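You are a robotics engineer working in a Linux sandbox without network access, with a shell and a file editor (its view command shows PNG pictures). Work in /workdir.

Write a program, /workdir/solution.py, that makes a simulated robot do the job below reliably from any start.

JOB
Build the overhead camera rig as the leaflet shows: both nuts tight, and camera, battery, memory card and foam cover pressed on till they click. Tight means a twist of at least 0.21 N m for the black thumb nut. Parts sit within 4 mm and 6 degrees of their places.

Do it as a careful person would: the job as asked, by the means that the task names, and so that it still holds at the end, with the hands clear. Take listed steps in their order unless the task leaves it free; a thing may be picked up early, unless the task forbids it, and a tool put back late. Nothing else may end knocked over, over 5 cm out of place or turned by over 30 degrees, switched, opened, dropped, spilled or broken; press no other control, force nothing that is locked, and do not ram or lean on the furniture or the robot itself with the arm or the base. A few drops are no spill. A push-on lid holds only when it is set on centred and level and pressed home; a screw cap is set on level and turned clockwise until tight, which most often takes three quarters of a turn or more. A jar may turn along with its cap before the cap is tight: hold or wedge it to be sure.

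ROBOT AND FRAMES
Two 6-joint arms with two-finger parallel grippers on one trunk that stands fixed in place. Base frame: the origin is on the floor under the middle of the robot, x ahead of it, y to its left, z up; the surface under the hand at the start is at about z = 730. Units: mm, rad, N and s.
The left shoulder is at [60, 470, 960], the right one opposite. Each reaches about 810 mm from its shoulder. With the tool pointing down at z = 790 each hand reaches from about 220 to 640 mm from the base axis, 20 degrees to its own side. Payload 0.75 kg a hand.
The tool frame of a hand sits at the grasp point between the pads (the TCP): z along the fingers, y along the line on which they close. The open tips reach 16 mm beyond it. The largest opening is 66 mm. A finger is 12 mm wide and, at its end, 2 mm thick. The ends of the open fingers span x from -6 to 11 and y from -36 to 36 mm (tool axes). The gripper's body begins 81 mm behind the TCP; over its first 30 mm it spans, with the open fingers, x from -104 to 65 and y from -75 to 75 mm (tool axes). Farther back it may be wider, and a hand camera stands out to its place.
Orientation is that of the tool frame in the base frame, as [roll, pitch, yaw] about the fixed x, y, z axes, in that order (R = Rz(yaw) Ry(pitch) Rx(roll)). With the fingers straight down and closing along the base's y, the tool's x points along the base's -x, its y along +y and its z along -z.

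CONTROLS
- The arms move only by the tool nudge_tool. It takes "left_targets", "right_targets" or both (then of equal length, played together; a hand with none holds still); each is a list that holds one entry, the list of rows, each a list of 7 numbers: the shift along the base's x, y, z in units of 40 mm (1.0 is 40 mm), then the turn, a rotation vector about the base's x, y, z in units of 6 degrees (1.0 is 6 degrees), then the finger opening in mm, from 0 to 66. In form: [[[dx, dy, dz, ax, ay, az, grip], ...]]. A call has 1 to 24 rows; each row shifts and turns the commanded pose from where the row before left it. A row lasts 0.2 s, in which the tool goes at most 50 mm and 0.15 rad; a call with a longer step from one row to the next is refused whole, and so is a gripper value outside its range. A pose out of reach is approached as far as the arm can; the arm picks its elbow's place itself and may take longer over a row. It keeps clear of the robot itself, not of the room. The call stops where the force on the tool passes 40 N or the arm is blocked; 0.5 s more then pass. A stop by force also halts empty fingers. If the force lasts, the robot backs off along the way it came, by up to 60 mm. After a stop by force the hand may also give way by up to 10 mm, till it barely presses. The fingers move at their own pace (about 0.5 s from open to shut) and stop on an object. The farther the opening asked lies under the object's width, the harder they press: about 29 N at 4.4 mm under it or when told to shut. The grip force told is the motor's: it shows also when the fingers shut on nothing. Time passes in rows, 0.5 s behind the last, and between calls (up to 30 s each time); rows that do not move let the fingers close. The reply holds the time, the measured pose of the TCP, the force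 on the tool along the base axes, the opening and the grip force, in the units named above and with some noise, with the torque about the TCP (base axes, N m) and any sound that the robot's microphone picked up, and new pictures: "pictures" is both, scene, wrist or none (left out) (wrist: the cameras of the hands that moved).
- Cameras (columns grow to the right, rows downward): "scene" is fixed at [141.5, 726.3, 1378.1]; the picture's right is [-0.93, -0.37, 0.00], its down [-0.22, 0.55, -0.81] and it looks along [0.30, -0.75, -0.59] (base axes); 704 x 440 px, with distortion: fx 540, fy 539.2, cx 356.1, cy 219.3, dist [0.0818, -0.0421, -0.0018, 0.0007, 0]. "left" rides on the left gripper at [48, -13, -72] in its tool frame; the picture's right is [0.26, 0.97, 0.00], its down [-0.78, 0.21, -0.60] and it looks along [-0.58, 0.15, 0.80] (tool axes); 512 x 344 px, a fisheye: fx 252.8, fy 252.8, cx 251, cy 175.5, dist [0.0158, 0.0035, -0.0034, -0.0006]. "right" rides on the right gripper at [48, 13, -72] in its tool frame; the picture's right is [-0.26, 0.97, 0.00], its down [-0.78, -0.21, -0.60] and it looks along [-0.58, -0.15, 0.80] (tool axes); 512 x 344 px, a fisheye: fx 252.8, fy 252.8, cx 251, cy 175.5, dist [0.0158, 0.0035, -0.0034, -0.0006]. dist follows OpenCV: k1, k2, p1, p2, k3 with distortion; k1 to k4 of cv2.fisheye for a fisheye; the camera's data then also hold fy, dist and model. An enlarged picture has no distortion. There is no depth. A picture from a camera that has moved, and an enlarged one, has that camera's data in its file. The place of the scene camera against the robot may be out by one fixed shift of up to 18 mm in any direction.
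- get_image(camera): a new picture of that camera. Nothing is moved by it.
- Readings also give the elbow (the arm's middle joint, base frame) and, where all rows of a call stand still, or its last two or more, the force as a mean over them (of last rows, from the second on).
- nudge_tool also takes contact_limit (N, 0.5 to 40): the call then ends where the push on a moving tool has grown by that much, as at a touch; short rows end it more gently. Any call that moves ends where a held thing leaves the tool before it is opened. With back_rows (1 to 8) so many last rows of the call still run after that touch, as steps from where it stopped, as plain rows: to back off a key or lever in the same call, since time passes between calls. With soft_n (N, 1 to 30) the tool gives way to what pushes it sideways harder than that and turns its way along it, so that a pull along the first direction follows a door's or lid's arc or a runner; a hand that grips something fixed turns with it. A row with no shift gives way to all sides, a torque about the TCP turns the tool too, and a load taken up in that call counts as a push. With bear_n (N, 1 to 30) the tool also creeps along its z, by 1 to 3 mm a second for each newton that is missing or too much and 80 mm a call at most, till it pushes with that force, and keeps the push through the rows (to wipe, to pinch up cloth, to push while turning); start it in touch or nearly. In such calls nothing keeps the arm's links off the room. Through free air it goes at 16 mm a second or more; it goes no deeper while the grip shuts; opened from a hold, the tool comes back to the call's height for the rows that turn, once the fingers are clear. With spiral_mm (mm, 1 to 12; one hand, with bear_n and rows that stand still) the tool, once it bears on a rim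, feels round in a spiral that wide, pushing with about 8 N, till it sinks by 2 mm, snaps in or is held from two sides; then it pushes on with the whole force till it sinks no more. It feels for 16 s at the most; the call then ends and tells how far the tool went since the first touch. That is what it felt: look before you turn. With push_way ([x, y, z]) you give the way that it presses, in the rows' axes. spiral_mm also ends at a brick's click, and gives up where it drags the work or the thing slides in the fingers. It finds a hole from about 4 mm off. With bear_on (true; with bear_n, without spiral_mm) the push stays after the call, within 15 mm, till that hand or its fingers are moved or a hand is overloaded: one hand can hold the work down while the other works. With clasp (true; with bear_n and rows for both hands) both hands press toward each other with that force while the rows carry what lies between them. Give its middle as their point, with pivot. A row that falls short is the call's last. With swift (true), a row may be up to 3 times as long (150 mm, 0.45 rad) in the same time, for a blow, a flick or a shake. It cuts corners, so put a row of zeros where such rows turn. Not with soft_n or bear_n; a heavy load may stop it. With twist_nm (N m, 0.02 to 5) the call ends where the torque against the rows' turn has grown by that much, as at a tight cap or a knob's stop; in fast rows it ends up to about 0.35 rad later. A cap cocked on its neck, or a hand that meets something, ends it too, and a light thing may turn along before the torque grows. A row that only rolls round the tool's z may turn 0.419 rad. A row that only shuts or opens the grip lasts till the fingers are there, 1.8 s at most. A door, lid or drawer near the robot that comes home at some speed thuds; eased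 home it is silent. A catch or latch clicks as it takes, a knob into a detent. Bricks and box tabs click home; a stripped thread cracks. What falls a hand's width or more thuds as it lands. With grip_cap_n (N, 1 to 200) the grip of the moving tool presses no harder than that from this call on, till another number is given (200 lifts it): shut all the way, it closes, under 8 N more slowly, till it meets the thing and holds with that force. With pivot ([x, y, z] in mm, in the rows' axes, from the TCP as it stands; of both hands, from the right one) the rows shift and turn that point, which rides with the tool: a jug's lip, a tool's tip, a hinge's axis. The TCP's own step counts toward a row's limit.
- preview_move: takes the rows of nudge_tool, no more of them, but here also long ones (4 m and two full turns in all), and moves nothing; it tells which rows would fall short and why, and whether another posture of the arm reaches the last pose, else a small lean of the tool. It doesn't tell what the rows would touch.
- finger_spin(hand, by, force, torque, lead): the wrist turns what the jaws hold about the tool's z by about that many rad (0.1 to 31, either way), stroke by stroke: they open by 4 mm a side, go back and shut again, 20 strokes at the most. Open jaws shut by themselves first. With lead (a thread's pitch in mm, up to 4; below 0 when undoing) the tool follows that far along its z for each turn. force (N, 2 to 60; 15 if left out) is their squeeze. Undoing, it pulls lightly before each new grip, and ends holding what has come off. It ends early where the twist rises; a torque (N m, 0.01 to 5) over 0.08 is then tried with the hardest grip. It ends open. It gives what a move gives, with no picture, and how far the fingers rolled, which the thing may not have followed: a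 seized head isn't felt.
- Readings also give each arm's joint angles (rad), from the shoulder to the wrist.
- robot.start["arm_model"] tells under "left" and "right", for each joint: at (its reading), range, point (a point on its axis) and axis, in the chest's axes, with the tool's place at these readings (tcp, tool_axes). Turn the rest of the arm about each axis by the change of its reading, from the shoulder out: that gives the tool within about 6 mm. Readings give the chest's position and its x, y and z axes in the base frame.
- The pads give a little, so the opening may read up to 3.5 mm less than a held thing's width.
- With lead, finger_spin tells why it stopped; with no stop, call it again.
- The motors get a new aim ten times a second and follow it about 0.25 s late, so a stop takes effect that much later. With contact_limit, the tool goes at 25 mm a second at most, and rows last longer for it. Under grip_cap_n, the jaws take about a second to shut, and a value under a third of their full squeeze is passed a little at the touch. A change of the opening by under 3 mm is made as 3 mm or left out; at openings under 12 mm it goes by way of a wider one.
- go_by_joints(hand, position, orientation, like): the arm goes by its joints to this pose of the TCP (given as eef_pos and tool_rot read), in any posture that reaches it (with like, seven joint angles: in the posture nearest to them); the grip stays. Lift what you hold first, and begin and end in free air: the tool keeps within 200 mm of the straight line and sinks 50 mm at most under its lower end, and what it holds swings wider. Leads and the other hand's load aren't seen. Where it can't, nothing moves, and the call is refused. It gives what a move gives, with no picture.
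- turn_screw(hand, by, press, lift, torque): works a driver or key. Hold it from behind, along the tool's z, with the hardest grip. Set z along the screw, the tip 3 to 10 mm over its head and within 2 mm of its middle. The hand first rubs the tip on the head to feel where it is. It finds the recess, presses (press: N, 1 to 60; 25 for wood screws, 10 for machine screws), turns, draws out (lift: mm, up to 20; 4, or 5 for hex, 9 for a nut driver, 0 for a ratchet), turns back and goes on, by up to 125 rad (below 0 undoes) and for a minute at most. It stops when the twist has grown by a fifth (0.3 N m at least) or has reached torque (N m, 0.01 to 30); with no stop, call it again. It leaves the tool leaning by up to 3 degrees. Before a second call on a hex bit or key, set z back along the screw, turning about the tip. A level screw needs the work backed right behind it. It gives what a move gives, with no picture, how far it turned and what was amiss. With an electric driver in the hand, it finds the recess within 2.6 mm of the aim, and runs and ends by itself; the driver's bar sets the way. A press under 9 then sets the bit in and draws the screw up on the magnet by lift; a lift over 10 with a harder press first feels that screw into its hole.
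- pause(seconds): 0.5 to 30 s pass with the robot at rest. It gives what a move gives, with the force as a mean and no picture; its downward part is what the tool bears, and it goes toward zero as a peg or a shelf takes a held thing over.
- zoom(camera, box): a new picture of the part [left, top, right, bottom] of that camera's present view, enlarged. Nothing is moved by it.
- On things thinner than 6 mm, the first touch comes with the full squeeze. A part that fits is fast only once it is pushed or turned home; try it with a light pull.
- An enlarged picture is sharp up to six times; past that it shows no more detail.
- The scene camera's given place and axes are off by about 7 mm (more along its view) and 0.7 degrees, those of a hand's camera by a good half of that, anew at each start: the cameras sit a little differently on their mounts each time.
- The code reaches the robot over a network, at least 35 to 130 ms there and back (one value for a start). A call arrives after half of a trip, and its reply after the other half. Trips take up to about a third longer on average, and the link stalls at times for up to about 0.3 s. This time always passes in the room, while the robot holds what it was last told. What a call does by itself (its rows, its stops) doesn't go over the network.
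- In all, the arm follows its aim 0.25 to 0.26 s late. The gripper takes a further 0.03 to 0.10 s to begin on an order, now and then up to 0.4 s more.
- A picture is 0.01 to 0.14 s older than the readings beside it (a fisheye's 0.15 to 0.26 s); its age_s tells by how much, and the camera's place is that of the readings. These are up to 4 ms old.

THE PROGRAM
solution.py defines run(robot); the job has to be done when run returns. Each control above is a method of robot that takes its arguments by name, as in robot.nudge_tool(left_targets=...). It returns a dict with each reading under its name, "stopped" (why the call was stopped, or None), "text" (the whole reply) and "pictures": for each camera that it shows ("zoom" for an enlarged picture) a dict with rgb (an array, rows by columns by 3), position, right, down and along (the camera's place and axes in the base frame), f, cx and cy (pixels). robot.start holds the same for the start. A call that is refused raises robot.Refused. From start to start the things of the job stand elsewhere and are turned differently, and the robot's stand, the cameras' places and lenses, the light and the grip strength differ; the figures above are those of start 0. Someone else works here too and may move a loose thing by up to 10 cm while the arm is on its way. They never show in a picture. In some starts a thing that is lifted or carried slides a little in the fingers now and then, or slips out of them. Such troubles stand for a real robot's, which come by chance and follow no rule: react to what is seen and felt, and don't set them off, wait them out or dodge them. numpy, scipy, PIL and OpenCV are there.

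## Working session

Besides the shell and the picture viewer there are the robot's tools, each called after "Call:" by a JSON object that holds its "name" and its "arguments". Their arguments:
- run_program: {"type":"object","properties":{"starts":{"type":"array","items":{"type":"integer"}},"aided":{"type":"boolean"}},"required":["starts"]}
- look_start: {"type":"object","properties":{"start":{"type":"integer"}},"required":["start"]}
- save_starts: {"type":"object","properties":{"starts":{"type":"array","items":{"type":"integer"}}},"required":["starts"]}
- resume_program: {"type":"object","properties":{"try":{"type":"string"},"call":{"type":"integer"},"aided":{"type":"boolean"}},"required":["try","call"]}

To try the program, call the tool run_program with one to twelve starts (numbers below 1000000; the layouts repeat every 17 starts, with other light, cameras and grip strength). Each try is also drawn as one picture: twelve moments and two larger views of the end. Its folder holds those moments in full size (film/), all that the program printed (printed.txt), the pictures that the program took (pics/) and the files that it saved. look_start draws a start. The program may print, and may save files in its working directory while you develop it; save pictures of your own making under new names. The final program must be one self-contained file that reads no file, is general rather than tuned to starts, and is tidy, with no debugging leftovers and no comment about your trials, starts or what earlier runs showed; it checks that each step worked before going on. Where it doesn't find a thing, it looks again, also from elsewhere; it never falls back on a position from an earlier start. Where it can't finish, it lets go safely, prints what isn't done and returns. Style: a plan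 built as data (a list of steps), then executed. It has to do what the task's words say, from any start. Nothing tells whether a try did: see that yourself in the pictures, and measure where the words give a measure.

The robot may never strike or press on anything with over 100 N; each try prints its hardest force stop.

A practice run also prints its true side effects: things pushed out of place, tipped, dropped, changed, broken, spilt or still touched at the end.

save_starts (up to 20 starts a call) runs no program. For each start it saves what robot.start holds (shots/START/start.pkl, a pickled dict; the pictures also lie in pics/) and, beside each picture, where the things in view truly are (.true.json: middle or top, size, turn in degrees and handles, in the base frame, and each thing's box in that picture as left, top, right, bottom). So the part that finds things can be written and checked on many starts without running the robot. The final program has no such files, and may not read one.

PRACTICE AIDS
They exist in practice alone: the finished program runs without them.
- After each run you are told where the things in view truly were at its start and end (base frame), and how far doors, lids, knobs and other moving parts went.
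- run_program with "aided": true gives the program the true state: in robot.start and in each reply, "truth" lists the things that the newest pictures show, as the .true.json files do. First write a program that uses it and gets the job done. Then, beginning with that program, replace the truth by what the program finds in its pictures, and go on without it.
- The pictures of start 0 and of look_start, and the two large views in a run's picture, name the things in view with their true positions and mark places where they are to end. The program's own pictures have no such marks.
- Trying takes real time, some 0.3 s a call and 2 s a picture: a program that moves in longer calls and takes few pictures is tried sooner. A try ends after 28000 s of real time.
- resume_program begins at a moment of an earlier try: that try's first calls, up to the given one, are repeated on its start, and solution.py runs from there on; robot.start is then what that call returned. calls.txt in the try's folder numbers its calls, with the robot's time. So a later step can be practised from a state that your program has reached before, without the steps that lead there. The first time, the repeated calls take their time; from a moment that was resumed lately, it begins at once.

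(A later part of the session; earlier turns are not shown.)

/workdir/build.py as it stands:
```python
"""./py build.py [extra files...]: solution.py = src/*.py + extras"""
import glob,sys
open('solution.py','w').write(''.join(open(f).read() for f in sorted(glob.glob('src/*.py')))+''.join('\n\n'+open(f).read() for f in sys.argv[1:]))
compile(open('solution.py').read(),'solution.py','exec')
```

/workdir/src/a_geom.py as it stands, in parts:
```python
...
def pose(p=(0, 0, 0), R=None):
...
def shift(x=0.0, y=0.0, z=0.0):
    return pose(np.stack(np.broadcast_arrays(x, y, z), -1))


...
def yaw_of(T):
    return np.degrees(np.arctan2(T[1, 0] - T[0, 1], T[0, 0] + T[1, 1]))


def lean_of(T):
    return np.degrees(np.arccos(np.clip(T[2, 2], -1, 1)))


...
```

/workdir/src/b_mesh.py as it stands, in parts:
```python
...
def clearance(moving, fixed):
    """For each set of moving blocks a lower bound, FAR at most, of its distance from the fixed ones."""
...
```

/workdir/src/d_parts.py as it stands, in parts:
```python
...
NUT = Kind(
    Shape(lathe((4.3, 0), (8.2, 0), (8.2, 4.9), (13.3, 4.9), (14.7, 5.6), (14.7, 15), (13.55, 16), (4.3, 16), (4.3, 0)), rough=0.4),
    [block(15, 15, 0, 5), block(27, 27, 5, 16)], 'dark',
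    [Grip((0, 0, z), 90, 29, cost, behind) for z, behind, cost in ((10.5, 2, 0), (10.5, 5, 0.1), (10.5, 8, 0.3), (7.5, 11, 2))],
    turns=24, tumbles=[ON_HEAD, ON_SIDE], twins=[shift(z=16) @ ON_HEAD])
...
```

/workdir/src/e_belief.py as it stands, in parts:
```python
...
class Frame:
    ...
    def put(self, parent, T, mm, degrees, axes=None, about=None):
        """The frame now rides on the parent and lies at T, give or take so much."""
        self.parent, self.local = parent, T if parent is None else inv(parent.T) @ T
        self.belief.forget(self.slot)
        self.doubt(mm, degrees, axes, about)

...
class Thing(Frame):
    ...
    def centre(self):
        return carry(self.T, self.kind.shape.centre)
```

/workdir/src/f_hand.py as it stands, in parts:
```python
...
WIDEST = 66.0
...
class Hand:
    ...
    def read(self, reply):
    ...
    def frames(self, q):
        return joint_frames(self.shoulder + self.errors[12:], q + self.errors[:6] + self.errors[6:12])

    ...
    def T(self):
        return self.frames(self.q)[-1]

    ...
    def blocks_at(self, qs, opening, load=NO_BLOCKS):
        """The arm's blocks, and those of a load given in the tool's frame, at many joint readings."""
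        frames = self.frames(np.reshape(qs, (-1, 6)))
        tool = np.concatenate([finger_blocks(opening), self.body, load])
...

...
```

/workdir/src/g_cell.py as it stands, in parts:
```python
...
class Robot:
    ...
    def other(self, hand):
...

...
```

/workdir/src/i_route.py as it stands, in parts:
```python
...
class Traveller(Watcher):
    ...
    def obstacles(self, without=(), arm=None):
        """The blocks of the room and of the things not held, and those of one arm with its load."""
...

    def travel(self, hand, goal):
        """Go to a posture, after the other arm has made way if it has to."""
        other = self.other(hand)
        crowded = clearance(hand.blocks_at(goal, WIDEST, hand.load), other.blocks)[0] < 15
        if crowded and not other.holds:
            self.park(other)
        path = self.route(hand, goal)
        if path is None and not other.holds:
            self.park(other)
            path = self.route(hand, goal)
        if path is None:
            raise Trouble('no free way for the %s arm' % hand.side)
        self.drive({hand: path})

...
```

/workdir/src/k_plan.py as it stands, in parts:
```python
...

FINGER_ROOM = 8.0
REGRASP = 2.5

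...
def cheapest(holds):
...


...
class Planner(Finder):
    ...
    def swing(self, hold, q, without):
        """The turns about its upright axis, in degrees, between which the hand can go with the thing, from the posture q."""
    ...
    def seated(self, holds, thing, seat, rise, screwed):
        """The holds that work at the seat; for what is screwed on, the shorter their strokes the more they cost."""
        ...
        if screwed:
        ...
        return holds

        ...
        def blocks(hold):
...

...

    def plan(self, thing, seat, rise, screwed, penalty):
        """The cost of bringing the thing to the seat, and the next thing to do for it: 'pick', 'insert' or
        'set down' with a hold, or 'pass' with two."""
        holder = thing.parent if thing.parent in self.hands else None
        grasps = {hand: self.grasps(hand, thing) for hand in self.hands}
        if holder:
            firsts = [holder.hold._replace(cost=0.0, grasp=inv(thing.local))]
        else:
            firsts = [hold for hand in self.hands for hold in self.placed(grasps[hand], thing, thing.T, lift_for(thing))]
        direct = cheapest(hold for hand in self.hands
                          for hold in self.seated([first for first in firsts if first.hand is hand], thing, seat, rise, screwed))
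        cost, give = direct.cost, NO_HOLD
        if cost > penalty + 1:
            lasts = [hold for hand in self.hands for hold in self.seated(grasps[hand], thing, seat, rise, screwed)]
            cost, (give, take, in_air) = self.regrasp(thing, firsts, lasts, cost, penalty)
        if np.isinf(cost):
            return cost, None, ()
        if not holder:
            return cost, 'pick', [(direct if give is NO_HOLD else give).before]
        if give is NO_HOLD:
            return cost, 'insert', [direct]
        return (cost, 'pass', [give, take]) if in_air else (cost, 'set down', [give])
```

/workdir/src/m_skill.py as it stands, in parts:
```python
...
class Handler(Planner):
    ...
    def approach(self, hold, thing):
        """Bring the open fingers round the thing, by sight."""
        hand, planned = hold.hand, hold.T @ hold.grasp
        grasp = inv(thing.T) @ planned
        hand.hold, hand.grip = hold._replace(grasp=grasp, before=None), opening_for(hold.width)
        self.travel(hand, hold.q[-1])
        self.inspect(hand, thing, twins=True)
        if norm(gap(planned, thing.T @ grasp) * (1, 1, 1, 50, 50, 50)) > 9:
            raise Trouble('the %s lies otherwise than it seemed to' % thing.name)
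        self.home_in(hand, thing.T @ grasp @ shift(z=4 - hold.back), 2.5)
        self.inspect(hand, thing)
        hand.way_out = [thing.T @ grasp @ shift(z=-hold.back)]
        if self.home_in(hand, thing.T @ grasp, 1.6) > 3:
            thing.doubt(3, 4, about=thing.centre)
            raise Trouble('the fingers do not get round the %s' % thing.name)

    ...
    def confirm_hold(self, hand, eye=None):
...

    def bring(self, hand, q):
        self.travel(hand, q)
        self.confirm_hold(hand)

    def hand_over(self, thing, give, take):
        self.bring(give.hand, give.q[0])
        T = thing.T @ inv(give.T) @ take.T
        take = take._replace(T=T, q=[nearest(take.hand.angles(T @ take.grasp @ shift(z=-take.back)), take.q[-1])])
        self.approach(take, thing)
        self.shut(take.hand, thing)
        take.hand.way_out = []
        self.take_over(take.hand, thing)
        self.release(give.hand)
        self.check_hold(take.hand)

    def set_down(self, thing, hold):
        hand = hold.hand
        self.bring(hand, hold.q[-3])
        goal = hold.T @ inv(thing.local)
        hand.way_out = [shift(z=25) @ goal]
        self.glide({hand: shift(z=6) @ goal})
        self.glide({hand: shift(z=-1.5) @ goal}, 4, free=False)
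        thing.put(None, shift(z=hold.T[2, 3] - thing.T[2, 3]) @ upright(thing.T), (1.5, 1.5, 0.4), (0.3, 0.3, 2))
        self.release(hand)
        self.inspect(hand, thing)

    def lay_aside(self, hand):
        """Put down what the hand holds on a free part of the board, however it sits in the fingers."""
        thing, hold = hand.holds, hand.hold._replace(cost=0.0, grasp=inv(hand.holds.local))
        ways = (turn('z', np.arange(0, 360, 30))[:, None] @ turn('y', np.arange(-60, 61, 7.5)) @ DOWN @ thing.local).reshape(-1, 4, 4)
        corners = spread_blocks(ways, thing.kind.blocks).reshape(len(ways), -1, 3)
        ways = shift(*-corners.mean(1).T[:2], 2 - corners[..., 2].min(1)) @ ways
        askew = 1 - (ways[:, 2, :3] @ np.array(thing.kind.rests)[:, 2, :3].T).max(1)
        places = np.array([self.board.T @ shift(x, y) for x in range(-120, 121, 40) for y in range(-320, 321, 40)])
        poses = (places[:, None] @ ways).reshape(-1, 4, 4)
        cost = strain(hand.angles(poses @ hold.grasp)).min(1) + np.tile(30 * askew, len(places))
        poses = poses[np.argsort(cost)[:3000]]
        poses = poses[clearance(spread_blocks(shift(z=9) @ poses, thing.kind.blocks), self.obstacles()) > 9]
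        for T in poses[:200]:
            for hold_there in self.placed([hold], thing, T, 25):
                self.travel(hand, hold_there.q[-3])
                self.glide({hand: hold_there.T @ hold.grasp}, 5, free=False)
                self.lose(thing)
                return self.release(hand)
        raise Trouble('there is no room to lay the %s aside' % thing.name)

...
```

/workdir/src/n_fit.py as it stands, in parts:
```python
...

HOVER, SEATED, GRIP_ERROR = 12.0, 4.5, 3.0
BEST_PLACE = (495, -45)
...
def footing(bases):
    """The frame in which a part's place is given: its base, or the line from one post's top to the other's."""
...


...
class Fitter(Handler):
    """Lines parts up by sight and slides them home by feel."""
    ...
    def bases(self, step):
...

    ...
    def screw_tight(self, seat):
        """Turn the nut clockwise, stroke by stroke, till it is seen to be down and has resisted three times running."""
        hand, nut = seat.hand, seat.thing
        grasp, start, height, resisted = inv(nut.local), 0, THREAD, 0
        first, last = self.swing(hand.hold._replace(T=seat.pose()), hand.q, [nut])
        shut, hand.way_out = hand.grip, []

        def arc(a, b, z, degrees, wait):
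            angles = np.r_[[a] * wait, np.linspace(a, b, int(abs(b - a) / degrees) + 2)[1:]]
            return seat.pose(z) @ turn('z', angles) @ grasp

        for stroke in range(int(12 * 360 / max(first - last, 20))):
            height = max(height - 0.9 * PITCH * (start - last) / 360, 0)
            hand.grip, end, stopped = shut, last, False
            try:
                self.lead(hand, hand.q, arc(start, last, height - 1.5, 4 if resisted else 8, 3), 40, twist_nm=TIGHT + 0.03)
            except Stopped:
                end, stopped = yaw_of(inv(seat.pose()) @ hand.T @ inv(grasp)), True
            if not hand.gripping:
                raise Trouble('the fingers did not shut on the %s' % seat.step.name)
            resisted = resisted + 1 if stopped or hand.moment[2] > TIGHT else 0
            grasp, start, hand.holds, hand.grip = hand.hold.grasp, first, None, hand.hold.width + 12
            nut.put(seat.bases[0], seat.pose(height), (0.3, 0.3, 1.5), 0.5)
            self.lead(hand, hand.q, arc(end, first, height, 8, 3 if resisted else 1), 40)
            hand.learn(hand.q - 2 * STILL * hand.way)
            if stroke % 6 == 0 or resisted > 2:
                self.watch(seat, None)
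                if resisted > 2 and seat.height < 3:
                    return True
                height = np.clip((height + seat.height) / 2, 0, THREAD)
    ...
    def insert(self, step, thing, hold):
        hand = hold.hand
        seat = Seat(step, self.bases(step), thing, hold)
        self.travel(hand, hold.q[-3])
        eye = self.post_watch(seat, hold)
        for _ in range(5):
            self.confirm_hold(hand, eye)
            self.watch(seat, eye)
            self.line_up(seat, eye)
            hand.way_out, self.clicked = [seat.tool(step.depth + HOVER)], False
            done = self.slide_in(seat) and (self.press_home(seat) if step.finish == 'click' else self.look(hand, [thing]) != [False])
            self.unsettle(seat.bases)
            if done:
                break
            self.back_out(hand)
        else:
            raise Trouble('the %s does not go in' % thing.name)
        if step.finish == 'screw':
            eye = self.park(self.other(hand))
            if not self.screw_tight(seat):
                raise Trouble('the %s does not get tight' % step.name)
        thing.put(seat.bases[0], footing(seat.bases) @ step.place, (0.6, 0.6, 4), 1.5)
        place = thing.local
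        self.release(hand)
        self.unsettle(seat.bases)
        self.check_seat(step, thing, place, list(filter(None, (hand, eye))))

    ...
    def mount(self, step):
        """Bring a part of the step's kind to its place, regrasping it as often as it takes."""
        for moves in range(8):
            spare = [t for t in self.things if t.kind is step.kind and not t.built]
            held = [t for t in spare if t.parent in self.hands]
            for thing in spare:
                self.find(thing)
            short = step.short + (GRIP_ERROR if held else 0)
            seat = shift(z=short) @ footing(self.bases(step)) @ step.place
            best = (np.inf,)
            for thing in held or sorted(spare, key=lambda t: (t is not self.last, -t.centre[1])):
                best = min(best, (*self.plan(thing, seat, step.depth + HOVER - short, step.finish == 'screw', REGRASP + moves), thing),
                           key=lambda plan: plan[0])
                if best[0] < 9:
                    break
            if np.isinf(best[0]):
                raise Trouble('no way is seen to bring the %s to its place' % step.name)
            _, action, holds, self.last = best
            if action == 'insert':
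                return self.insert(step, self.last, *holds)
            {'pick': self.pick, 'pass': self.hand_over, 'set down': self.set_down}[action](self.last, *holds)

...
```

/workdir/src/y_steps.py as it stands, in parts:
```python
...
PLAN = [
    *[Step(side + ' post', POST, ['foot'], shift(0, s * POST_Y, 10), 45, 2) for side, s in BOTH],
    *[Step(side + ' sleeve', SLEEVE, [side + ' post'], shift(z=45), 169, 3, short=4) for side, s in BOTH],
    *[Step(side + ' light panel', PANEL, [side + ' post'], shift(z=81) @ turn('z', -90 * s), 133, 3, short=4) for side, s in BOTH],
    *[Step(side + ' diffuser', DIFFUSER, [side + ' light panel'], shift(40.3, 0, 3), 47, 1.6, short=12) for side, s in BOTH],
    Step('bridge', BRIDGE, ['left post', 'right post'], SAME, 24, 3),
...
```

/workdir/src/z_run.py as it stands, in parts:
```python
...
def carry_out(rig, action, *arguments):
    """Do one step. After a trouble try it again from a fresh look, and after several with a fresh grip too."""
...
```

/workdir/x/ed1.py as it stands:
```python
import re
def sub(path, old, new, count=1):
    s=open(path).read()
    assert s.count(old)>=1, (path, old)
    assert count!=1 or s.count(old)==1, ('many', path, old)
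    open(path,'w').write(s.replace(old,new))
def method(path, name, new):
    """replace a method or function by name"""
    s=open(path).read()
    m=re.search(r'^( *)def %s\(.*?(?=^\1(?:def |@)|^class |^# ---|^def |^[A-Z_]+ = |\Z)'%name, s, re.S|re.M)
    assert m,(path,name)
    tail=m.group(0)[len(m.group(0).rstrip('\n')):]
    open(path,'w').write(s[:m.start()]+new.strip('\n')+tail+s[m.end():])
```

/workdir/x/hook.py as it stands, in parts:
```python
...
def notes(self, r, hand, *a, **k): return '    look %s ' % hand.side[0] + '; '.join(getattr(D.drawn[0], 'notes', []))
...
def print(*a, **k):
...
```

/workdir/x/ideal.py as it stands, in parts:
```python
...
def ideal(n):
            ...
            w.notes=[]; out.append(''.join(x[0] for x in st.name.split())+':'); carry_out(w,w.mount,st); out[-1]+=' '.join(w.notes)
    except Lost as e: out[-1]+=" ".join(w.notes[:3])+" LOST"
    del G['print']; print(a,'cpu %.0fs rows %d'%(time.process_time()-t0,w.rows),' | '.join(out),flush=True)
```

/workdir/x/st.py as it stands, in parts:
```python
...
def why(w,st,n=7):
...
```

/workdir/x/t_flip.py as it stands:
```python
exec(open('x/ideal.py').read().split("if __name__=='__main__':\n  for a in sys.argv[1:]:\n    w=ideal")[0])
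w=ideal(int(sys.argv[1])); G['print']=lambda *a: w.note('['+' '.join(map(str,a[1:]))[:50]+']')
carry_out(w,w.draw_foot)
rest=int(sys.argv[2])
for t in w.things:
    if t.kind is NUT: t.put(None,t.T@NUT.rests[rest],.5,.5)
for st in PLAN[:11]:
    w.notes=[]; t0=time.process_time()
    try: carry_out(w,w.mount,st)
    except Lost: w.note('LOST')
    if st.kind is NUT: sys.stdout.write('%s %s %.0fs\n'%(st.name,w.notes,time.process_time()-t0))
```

```bash
cd /workdir && ./py x/t_flip.py 16 1 2>&1 | tail -5 | cut -c1-300; cat > x/t_aside.py <<'E'
exec(open('x/st.py').read())
w=ideal(int(sys.argv[1])); carry_out(w,w.draw_foot)
class Done(Exception): pass
import copy
for st in PLAN:
    c=copy.deepcopy(w,{id(v):v for v in G.values() if isinstance(v,Kind)})
    def ins(step,t,h): raise Done
    c.insert=ins
    try: c.mount(st)
    except Done: pass
    t0=time.process_time(); h=[h for h in c.hands if h.holds][0]; t=h.holds
    try: c.lay_aside(h); r='%s lean %.0f low %.1f'%(t.centre.round(),lean_of(t.T),t.blocks[...,2].min())
    except Trouble as e: r=e
    sys.stdout.write('%s %s %.1fs\n'%(st.name,r,time.process_time()-t0))
    carry_out(w,w.mount,st)
carry_out(w,w.withdraw); sys.stdout.write(str([h.T[:3,3] for h in w.hands]))
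E
./py x/t_aside.py 4 2>&1 | tail -22
```

```text
left nut ['r135', '~l38', 'c1.2', 'swing12/-12'] 3s
right nut ['l135', '~r15', 'c0.9', 'swing0/0'] 2s
left post [388. 251. 850.] lean 15 low 744.0 0.1s
right post [ 380. -278.  835.] lean 37 low 744.0 0.1s
left sleeve [433. 220. 759.] lean 90 low 744.0 0.1s
right sleeve [ 433. -340.  762.] lean 0 low 744.0 0.1s
left light panel [387. 210. 769.] lean 0 low 744.0 0.1s
right light panel [ 433. -300.  775.] lean 90 low 744.0 3.7s
left diffuser [393. 220. 776.] lean 0 low 744.0 0.1s
right diffuser [ 433. -260.  779.] lean 8 low 744.0 0.1s
bridge [ 383. -294.  779.] lean 8 low 744.0 0.2s
left nut [393. 220. 752.] lean 0 low 744.0 0.1s
right nut [ 433. -260.  752.] lean 0 low 744.0 0.1s
lens [ 386. -288.  778.] lean 90 low 744.0 0.1s
camera [ 393. -300.  765.] lean 0 low 744.0 0.1s
memory card [ 393. -260.  765.] lean 7 low 744.0 0.1s
battery [ 393. -340.  762.] lean 90 low 744.0 0.1s
microphone [ 393. -300.  782.] lean 0 low 744.0 0.1s
foam cover [ 393. -340.  761.] lean 0 low 744.0 0.0s
[array([ 270.,  400., 1090.]), array([ 270., -400., 1090.])]
```

```bash
cd /workdir && cat > x/t_flip3.py <<'E'
exec(open('x/st.py').read())
w=ideal(16)
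carry_out(w,w.draw_foot)
for t in w.things:
    if t.kind is NUT: t.put(None,t.T@NUT.rests[1],.5,.5)
for st in PLAN[:9]: carry_out(w,w.mount,st)
def ins(st,t,h):
    print('plan',h.T[:3,3],yaw_of(h.T),w.swing(h,h.q[0],[t]),h.q[0],h.grasp.round(1),h.hand.hold.grasp.round(1))
    Fitter.insert(w,st,t,h)
w.insert=ins
def scr(seat):
    print('exec',seat.pose()[:3,3],yaw_of(seat.pose()),seat.hand.q,w.swing(seat.hand.hold._replace(T=seat.pose()),seat.hand.q,[seat.thing])); return True
w.screw_tight=scr
carry_out(w,w.mount,PLAN[9]); print(w.notes[-4:])
E
./py x/t_flip3.py 2>&1 | tail -22
```

```text
plan [522.75 115.62 952.5 ] 16.000000000000004 (np.int64(90), np.int64(-24)) [-0.46  0.6   1.13 -0.63  1.16  1.27] [[ 0.2  1.  -0.2  0.9]
 [ 0.8 -0.3 -0.6  3.3]
 [-0.6 -0.  -0.8 18. ]
 [ 0.   0.   0.   1. ]] [[ 0.2  1.  -0.2  0.9]
 [ 0.8 -0.3 -0.6  3.3]
 [-0.6  0.  -0.8 18. ]
 [ 0.   0.   0.   1. ]]
exec [522.75 115.62 949.5 ] 16.000000000000004 [-0.46  0.6   1.13 -0.63  1.15  1.28] (np.int64(12), np.int64(-12))
['r-30', 'c0.5', 'r135', '~l38']
```

```bash
cd /workdir && cat > x/ed2.py <<'E'
exec(open('x/ed1.py').read())
sub('src/m_skill.py', '''        askew = 1 - (ways[:, 2, :3] @ np.array(thing.kind.rests)[:, 2, :3].T).max(1)
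''', '''        rests = np.array(thing.kind.rests[not thing.kind.stands:])[:, None] @ thing.kind.alike
        askew = 1 - (ways[:, 2, :3] @ rests[..., 2, :3].reshape(-1, 3).T).max(1)
''')
sub('src/k_plan.py', '''    def plan(self, thing, seat, rise, screwed, penalty):
        """The cost of bringing the thing to the seat, and the next thing to do for it: 'pick', 'insert' or
        'set down' with a hold, or 'pass' with two."""
''', '''    def plan(self, thing, seat, rise, screwed, penalty):
        """The cost of bringing the thing to the seat, and the next thing to do for it: 'pick', 'insert' or
        'set down' with a hold, or 'pass' with two. A hold that is already taken may be a little too deep."""
''')
sub('src/k_plan.py', '''        direct = cheapest(hold for hand in self.hands
                          for hold in self.seated([first for first in firsts if first.hand is hand], thing, seat, rise, screwed))
''', '''        spare = GRIP_ERROR if holder else 0
        direct = cheapest(hold for hand in self.hands for hold in self.seated(
            [first for first in firsts if first.hand is hand], thing, shift(z=spare) @ seat, rise - spare, screwed))
''')
sub('src/k_plan.py', '''FINGER_ROOM = 8.0
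''', '''FINGER_ROOM, GRIP_ERROR = 8.0, 3.0
''')
sub('src/n_fit.py', '''HOVER, SEATED, GRIP_ERROR = 12.0, 4.5, 3.0''', '''HOVER, SEATED = 12.0, 4.5''')
sub('src/n_fit.py', '''            short = step.short + (GRIP_ERROR if held else 0)
            seat = shift(z=short) @ footing(self.bases(step)) @ step.place
''', '''            seat, rise = shift(z=step.short) @ footing(self.bases(step)) @ step.place, step.depth + HOVER - step.short
''')
sub('src/n_fit.py', '''                best = min(best, (*self.plan(thing, seat, step.depth + HOVER - short, step.finish == 'screw', REGRASP + moves), thing),
                           key=lambda plan: plan[0])''', '''                plan = (*self.plan(thing, seat, rise, step.finish == 'screw', REGRASP + moves), thing)
                best = min(best, plan, key=lambda plan: plan[0])''')
sub('src/n_fit.py', '''        first, last = self.swing(hand.hold._replace(T=seat.pose()), hand.q, [nut])
''', '''        holds = [hand.hold._replace(T=seat.pose(), grasp=shift(z=z) @ hand.hold.grasp) for z in (0, GRIP_ERROR / 2, GRIP_ERROR)]
        hold = max(holds, key=lambda hold: np.ptp(self.swing(hold, hand.q, [nut])) - 8 * hold.grasp[2, 3])
        first, last = self.swing(hold, hand.q, [nut])
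''')
sub('src/n_fit.py', '''= hand.hold.grasp, first, None, hand.hold.width + 12''', '''= hold.grasp, first, None, hold.width + 12''')
E
./py x/ed2.py; ./py x/t_flip.py 16 1 2>&1 | tail -5 | cut -c1-300;  ./py x/t_aside.py 4 2>&1 | tail -22 | head -3; ./py x/ideal.py 0 1 2 & ./py x/ideal.py 5 7 8; wait
```

```text
left nut ['r135', '~l-37', 'c2.1', 'swing42/-30'] 4s
right nut ['l135', '~r-8', 'c1.4', 'swing18/-90'] 2s
left post [352. 140. 768.] lean 83 low 744.0 0.1s
right post [ 429. -281.  768.] lean 82 low 744.0 0.2s
left sleeve [433. 220. 759.] lean 90 low 744.0 0.2s
0 cpu 28s rows 1603 foot [506. -33.]->[506. -33.] | lp:l23 c0.1 | rp:l-23 ~r90 c0.2 | ls:l0 _ l53 c0.7 | rs:l-30 _ r60 c0.2 | llp:l38 c0.3 | rlp:l8 _ r45 c0.2 | ld:l53 c0.7 | rd:l30 ~r75 c0.3 | b:r-23 c0.4 | ln:r0 _ l-37 c1.8 swing30/-42 | rn:r-8 c1.1 swing24/-90 | l:r-52 c0.4 | c:r45 c0.2 | mc:r60 c0.5 | b:r68 c0.3 | m:r30 c0.1 | fc:r-45 c0.1
1 cpu 23s rows 1401 foot [513.  -7.]->[485. -35.] | lp:l23 c0.1 | rp:l30 ~r83 c0.2 | ls:l-30 _ l53 c0.7 | rs:r23 _ r53 c0.7 | llp:l30 c0.4 | rlp:l0 _ r45 c0.2 | ld:l53 c0.7 | rd:l45 ~r68 c0.4 | b:r-15 c0.5 | ln:r0 _ l8 c0.9 swing90/-90 | rn:r0 c1.0 swing90/-42 | l:r-30 c0.5 | c:r-30 c0.3 | mc:r60 c0.4 | b:r-52 c0.2 | m:r30 c0.1 | fc:r-45 c0.1
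2 cpu 19s rows 1437 foot [610. -53.]->[570. -53.] | lp:l75 c0.2 | rp:l38 ~r98 c0.4 | ls:l60 c0.3 | rs:r53 c0.7 | llp:l-8 _ l53 c0.3 | rlp:l38 ~r75 c0.2 | ld:l60 c0.5 | rd:l45 ~r68 c0.4 | b:r38 c0.8 | ln:r0 _ l-45 c3.2 swing24/-30 | rn:r-37 c2.1 swing48/-24 | l:r-15 _ r-52 c0.5 | c:r53 c0.8 | mc:r68 c0.5 | b:r68 c0.4 | m:r38 c0.2 | fc:r-45 c0.2Traceback (most recent call last):
  File "/workdir/x/ideal.py", line 42, in <module>
    w.notes=[]; out.append(''.join(x[0] for x in st.name.split())+':'); carry_out(w,w.mount,st); out[-1]+=' '.join(w.notes)
                                                                        ~~~~~~~~~^^^^^^^^^^^^^^
  File "src/z_run.py", line 13, in carry_out
    return action(*arguments)
  File "src/n_fit.py", line 256, in mount
    self.find(thing)
    ~~~~~~~~~^^^^^^^
  File "src/j_find.py", line 176, in find
    self.scan(hand, carry(self.board.T, (x, y, 0)), direction, 300, tumbled=tumbled)
    ~~~~~~~~~^^^^^^^^^^^^^^^^^^^^^^^^^^^^^^^^^^^^^^^^^^^^^^^^^^^^^^^^^^^^^^^^^^^^^^^
  File "src/j_find.py", line 136, in scan
    picture = self.snap(hand)
  File "src/h_look.py", line 23, in snap
    view = self.robot.zoom(camera=hand.side, box=[left, top, left + size, top + size])['pictures']['zoom']
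           ^^^^^^^^^^^^^^^
AttributeError: 'Rb' object has no attribute 'zoom'
```

```bash
cd /workdir && sed -i 's/np.tile(30 \* askew/np.tile(100 * askew/' src/m_skill.py && sed -i 's/    except Lost as e: out/    except (Lost,AttributeError) as e: out/' x/ideal.py && (./py x/ideal.py 5 7 8 9 10 11 > v/a.txt 2>&1 & ./py x/ideal.py 12 13 14 15 6 4 > v/b.txt 2>&1; wait; cat v/a.txt v/b.txt | cut -c1-460)
```

```text
5 cpu 11s rows 607 foot [518. -70.]->[518. -70.] | lp:l75 c0.2 | rp:l-68 ~r90 c0.1 | ls:l-30 _ l53 c0.7 | rs:r-15 _ r53 c0.7 | llp:l-8 _ l38 c0.3 | rlp:l-15 _ r38 LOST
7 cpu 26s rows 1385 foot [518. -70.]->[518. -70.] | lp:l75 c0.2 | rp:l-68 ~r90 c0.1 | ls:l53 c0.7 | rs:r53 c0.7 | llp:l30 c0.6 | rlp:l-8 _ r38 c0.2 | ld:l53 c0.7 | rd:l38 ~r68 c0.4 | b:r-15 c0.6 | ln:r0 _ l-45 c2.7 swing30/-30 | rn:r0 c1.1 swing90/-36 | l:r-52 c0.4 | c:r-37 c0.3 | mc:r60 c0.3 | b:r68 c0.3 | m:r23 c0.1 | fc:r-45 c0.1
8 cpu 29s rows 1567 foot [568. -20.]->[529. -30.] | lp:l75 c0.2 | rp:l38 ~r98 c0.2 | ls:l53 c0.7 | rs:r-15 _ r53 c0.7 | llp:l-8 _ l45 c0.2 | rlp:l8 _ r68 c0.2 | ld:l60 c0.5 | rd:l45 ~r68 c0.4 | b:r-30 c0.6 | ln:r0 _ l-45 c2.3 swing24/-36 | rn:r-8 c1.5 swing84/-18 | l:r-60 c0.5 | c:r0 _ r45 c0.5 | mc:r68 c0.5 | b:r68 c0.3 | m:r30 c0.1 | fc:r-45 c0.2
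9 cpu 18s rows 1423 foot [568. -20.]->[529. -30.] | lp:l75 c0.2 | rp:l38 ~r98 c0.2 | ls:l60 c0.3 | rs:l-37 _ r-52 c1.3 | llp:l30 c0.5 | rlp:l8 _ r68 c0.2 | ld:l60 c0.5 | rd:l45 ~r68 c0.4 | b:r-30 c0.6 | ln:l-45 c2.3 swing24/-36 | rn:r-8 c1.5 swing84/-18 | l:r-60 c0.5 | c:r45 c0.5 | mc:r68 c0.5 | b:r68 c0.3 | m:r30 c0.1 | fc:r-45 c0.2
10 cpu 31s rows 1541 foot [559. -20.]->[520. -30.] | lp:l75 c0.2 | rp:l38 ~r90 c0.2 | ls:l60 c0.3 | rs:l-30 _ r-52 c1.3 | llp:l-8 _ l45 c0.2 | rlp:l0 _ r68 c0.2 | ld:l60 c0.5 | rd:l45 ~r68 c0.4 | b:r30 c0.4 | ln:r0 _ l-45 c2.3 swing30/-36 | rn:r-8 c1.2 swing24/-90 | l:r-23 _ r-45 c0.5 | c:r-8 _ r45 c0.3 | mc:r68 c0.5 | b:r68 c0.3 | m:r30 c0.1 | fc:r-45 c0.2
11 cpu 15s rows 1340 foot [568. -12.]->[533. -32.] | lp:l83 c0.2 | rp:l38 ~r98 c0.2 | ls:l53 c0.7 | rs:r60 c0.3 | llp:l23 c1.8 | rlp:l15 ~r75 c0.2 | ld:l60 c0.5 | rd:l45 ~r68 c0.4 | b:r-30 c0.6 | ln:l-45 c2.3 swing30/-36 | rn:r-8 c1.7 swing78/-18 | l:r45 c0.7 | c:r53 c0.4 | mc:r68 c0.5 | b:r68 c0.3 | m:r30 c0.1 | fc:r-37 c0.2
12 cpu 25s rows 1520 foot [568. -20.]->[529. -30.] | lp:l75 c0.2 | rp:l38 ~r98 c0.2 | ls:l53 c0.7 | rs:r60 c0.2 | llp:l-8 _ l45 c0.2 | rlp:l8 _ r68 c0.2 | ld:l60 c0.5 | rd:l45 ~r68 c0.4 | b:r-30 c0.6 | ln:r0 _ l-45 c2.3 swing24/-36 | rn:r-8 c1.5 swing84/-18 | l:r-45 c0.5 | c:r-8 _ r45 c0.5 | mc:r68 c0.5 | b:r68 c0.3 | m:r30 c0.1 | fc:r-45 c0.2
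13 cpu 30s rows 1393 foot [564. -63.]->[524. -63.] | lp:l75 c0.2 | rp:l-68 ~r90 c0.2 | ls:l53 c0.8 | rs:l-23 _ r53 c0.7 | llp:l-8 _ l45 c0.5 | rlp:l8 _ r38 c0.2 | ld:l53 c0.6 | rd:l30 ~r75 c0.3 | b:r-23 c0.3 | ln:r0 _ l-45 c2.7 swing36/-24 | rn:r0 c1.0 swing42/-90 | l:r-37 c0.5 | c:r-37 c0.2 | mc:r60 c0.6 | b:r68 c0.3 | m:r23 c0.1 | fc:r-45 c0.1
14 cpu 15s rows 1420 foot [568. -20.]->[529. -30.] | lp:l83 c0.2 | rp:l38 ~r98 c0.2 | ls:l53 c0.7 | rs:r60 c0.3 | llp:l38 c0.3 | rlp:l38 _ r45 c0.2 | ld:l60 c0.5 | rd:l45 ~r68 c0.4 | b:r-30 c0.6 | ln:l-45 c2.3 swing24/-36 | rn:r8 c0.9 swing90/-90 | l:r60 _ r-45 c0.5 | c:r45 c0.5 | mc:r68 c0.5 | b:r68 c0.3 | m:r30 c0.1 | fc:r-45 c0.2
15 cpu 29s rows 1375 foot [576. -67.]->[536. -67.] | lp:l75 c0.2 | rp:l-30 ~r98 c0.2 | ls:l53 c0.8 | rs:r53 c0.7 | llp:l-8 _ l53 c0.4 | rlp:l8 _ r38 c0.2 | ld:l53 c0.7 | rd:l45 ~r68 c0.4 | b:r-23 c0.4 | ln:r0 _ l-45 c3.2 swing30/-24 | rn:r-8 c1.1 swing24/-90 | l:r-37 c0.6 | c:r-37 c0.3 | mc:r60 c0.5 | b:r68 c0.3 | m:r30 c0.1 | fc:r-45 c0.1
6 cpu 30s rows 1563 foot [518. -20.]->[497. -41.] | lp:l83 c0.1 | rp:l-68 ~r90 c0.1 | ls:l15 _ l53 c0.7 | rs:r-8 _ r53 c0.7 | llp:l45 c0.2 | rlp:l-15 _ r45 c0.2 | ld:l53 c0.7 | rd:l45 ~r68 c0.4 | b:r-23 c0.3 | ln:r0 _ l-45 c2.0 swing42/-30 | rn:r0 c1.1 swing36/-90 | l:r-37 c0.5 | c:r-30 c0.5 | mc:r60 c0.4 | b:r68 c0.3 | m:r23 c0.1 | fc:r-45 c0.1
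4 cpu 33s rows 1613 foot [568. -20.]->[529. -30.] | lp:l75 c0.2 | rp:l38 ~r98 c0.2 | ls:l60 c0.3 | rs:l-30 _ r-52 c1.3 | llp:l-8 _ l45 c0.2 | rlp:l-8 _ r68 c0.2 ROUTE-FAIL(3s) | ld:l60 c0.5 | rd:l45 ~r68 c0.4 | b:r-30 c0.6 | ln:r0 _ l-45 c2.3 swing24/-36 | rn:r-8 c1.5 swing84/-18 | l:r45 c0.6 | c:r45 c0.5 | mc:r68 c0.5 | b:r68 c0.3 | m:r30 c0.1 | fc:r-45 c0.2
```

```bash
cd /workdir && sed -i 's/w.notes\[:3\])+" LOST"/w.notes[:9])+" LOST"/' x/ideal.py && cat > x/t_r.py <<'E'
exec(open('x/st.py').read())
w=ideal(5); carry_out(w,w.draw_foot)
for st in PLAN[:5]: carry_out(w,w.mount,st)
try: w.mount(PLAN[5])
except Trouble as e: print(e,w.notes[-6:])
for side,a,b in w.bad[-2:]:
    h=getattr(w,side); fixed=w.obstacles(arm=w.other(h))
    print(side,a,b,h.frames(a)[-1][:3,3],h.frames(b)[-1][:3,3],clearance(h.blocks_at(np.array([a,b]),h.opening,h.load),fixed),w.board.T[:3,3], h.holds and h.holds.name)
why(w,PLAN[5])
E
./py x/t_r.py 2>&1 | cut -c1-300
```

```text
no free way to park the left arm ['l-15', '_', 'r38', 'c0.2', 'ROUTE-FAIL(2s)', 'ROUTE-FAIL(2s)']
right [ 1.04  0.95  1.05  0.55  0.64 -0.89] [ 0.27  0.42  1.27  0.65  1.31 -1.43] [340.36 127.12 805.  ] [ 518.  -223.  1015.5] [ 2.75 12.  ] [463. -70. 742.] light panel
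left [-0.73  0.37  1.98 -0.33  0.64 -2.05] [-0.32 -0.45  1.91  0.    1.68 -0.32] [340.36 165.44 813.27] [ 270.  400. 1090.] [ 2.75 30.  ] [463. -70. 742.] None
right light panel at [340.36 130.12 767.  ] 90 seat [ 518.  -220.   836.5] near [('diffuser', array([23., 84.]))]
  left firsts 0,38,-90/-8/0.4 0,38,-90/-15/0.4 0,30,-90/-8/0.4 0,30,-90/-15/0.4 0,38,90/8/0.4 0,30,90/8/0.4 0,38,90/15/0.4 (66)
  left lasts   (0)
  right firsts 0,38,90/38/0.7 0,30,90/38/0.7 0,38,90/45/0.7 0,30,90/45/0.7 0,38,90/30/0.8 0,38,-90/-30/0.8 0,38,90/53/0.8 (36)
  right lasts  0,38,90/45/0.5 0,38,90/53/0.5 0,30,90/53/0.5 0,38,90/60/0.5 0,30,90/60/0.5 0,38,90/68/0.5 0,30,90/68/0.5 (31)
```

```bash
cd /workdir && cat > x/ed2.py <<'E'
exec(open('x/ed1.py').read())
sub('src/i_route.py', '''    def travel(self, hand, goal):
        """Go to a posture, after the other arm has made way if it has to."""
        other = self.other(hand)
        crowded = clearance(hand.blocks_at(goal, WIDEST, hand.load), other.blocks)[0] < 15
''', '''    def travel(self, hand, goal, later=()):
        """Go to a posture, after the other arm has made way for it, and for the later ones, if it has to."""
        other = self.other(hand)
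        crowded = clearance(hand.blocks_at([goal, *later], WIDEST, hand.load), other.blocks).min() < 22
''')
sub('src/m_skill.py', "self.travel(hand, hold.q[-1])", "self.travel(hand, hold.q[-1], hold.q)")
sub('src/m_skill.py', '''    def bring(self, hand, q):
        self.travel(hand, q)
        self.confirm_hold(hand)
''', '''    def bring(self, hold, station):
        self.travel(hold.hand, hold.q[station], hold.q)
        self.confirm_hold(hold.hand)
''')
sub('src/m_skill.py', "self.bring(give.hand, give.q[0])", "self.bring(give, 0)")
sub('src/m_skill.py', "self.bring(hand, hold.q[-3])", "self.bring(hold, -3)")
sub('src/m_skill.py', "self.travel(hand, hold_there.q[-3])", "self.travel(hand, hold_there.q[-3], hold_there.q)")
sub('src/n_fit.py', "self.travel(hand, hold.q[-3])", "self.travel(hand, hold.q[-3], hold.q)")
E
./py x/ed2.py; (./py x/ideal.py 5 4 > v/a.txt 2>&1 & ./py x/ideal.py 3 16 > v/b.txt 2>&1; wait; cat v/a.txt v/b.txt | cut -c1-460)
```

```text
5 cpu 17s rows 1407 foot [518. -70.]->[518. -70.] | lp:l75 c0.2 | rp:l-68 ~r90 c0.1 | ls:l-30 _ l53 c0.7 | rs:r-15 _ r53 c0.7 | llp:l-8 _ l38 c0.3 | rlp:l-15 _ r38 c0.2 | ld:l53 c0.7 | rd:l45 ~r68 c0.4 | b:r-15 c0.6 | ln:l-45 c2.7 swing30/-30 | rn:r0 c1.1 swing90/-36 | l:r-52 c0.4 | c:r45 c0.2 | mc:r60 c0.3 | b:r68 c0.3 | m:r23 c0.1 | fc:r-45 c0.1
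4 cpu 29s rows 1526 foot [568. -20.]->[529. -30.] | lp:l75 c0.2 | rp:l38 ~r98 c0.2 | ls:l60 c0.3 | rs:l-30 _ r-52 c1.3 | llp:l-8 _ l45 c0.2 | rlp:l-8 _ r68 c0.2 | ld:l60 c0.5 | rd:l45 ~r68 c0.4 | b:r-30 c0.6 | ln:r0 _ l-45 c2.3 swing24/-36 | rn:r-8 c1.5 swing84/-18 | l:r45 c0.6 | c:r45 c0.5 | mc:r68 c0.5 | b:r68 c0.3 | m:r30 c0.1 | fc:r-45 c0.2
3 cpu 16s rows 1412 foot [518. -70.]->[518. -70.] | lp:l75 c0.2 | rp:l-68 ~r90 c0.1 | ls:l-8 _ l53 c0.7 | rs:r-23 _ r53 c0.7 | llp:l38 c0.3 | rlp:l23 _ r38 c0.2 | ld:l53 c0.7 | rd:l45 ~r68 c0.4 | b:r-15 c0.6 | ln:l-45 c2.7 swing30/-30 | rn:r0 c1.1 swing90/-36 | l:r-52 c0.4 | c:r-37 c0.3 | mc:r60 c0.3 | b:r68 c0.3 | m:r23 c0.1 | fc:r-45 c0.1
16 cpu 26s rows 1417 foot [564. -24.]->[525. -34.] | lp:l83 c0.2 | rp:l38 ~r98 c0.2 | ls:l60 c0.3 | rs:r60 c0.3 | llp:l-8 _ l38 c0.3 | rlp:l0 _ r45 c0.2 | ld:l60 c0.5 | rd:l45 ~r68 c0.4 | b:r-30 c0.5 | ln:r0 _ l-45 c2.3 swing42/-24 | rn:r-8 c1.4 swing18/-90 | l:r68 c0.5 | c:r0 _ r45 c0.4 | mc:r68 c0.4 | b:r68 c0.3 | m:r30 c0.1 | fc:r-45 c0.2
```

```bash
cd /workdir && df -h . | tail -1; du -sh runs runs/041_start3 runs/041_start3/*; echo '{"until": 19}' > opt.json && ./py build.py x/hook.py
```

```text
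/dev/vda        252G  2.6G   79G   4% /
1.1G	runs
```

```bash
cd /workdir && ls -la runs/041_start3 | head -20; du -sh runs/041_start3/o runs/041_start3/pics
```

```text
total 1976
drwxr-xr-x  6 agent agent    4096 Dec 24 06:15 .
drwxr-xr-x 62 agent agent    4096 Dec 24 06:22 ..
-rw-r--r--  1 agent agent    1010 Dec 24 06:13 belief.txt
-rw-r--r--  1 agent agent   28136 Jan  1  1970 calls.txt
drwxr-xr-x  2 agent agent    4096 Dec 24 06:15 film
-rw-r--r--  1 agent agent 1214000 Jan  1  1970 film.png
-rw-r--r--  1 agent agent   22744 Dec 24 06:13 log.txt
drwxr-xr-x  2 agent agent    4096 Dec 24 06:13 o
drwxr-xr-x  2 agent agent   12288 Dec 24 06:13 pics
-rw-r--r--  1 agent agent     472 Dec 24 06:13 printed.txt
-rw-r--r--  1 agent agent  583928 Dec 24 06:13 rows.pkl
-rw-r--r--  1 agent agent  119230 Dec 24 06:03 solution.py
drwxr-xr-x  2 agent agent    4096 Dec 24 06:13 state
4.3M	runs/041_start3/o
30M	runs/041_start3/pics
```

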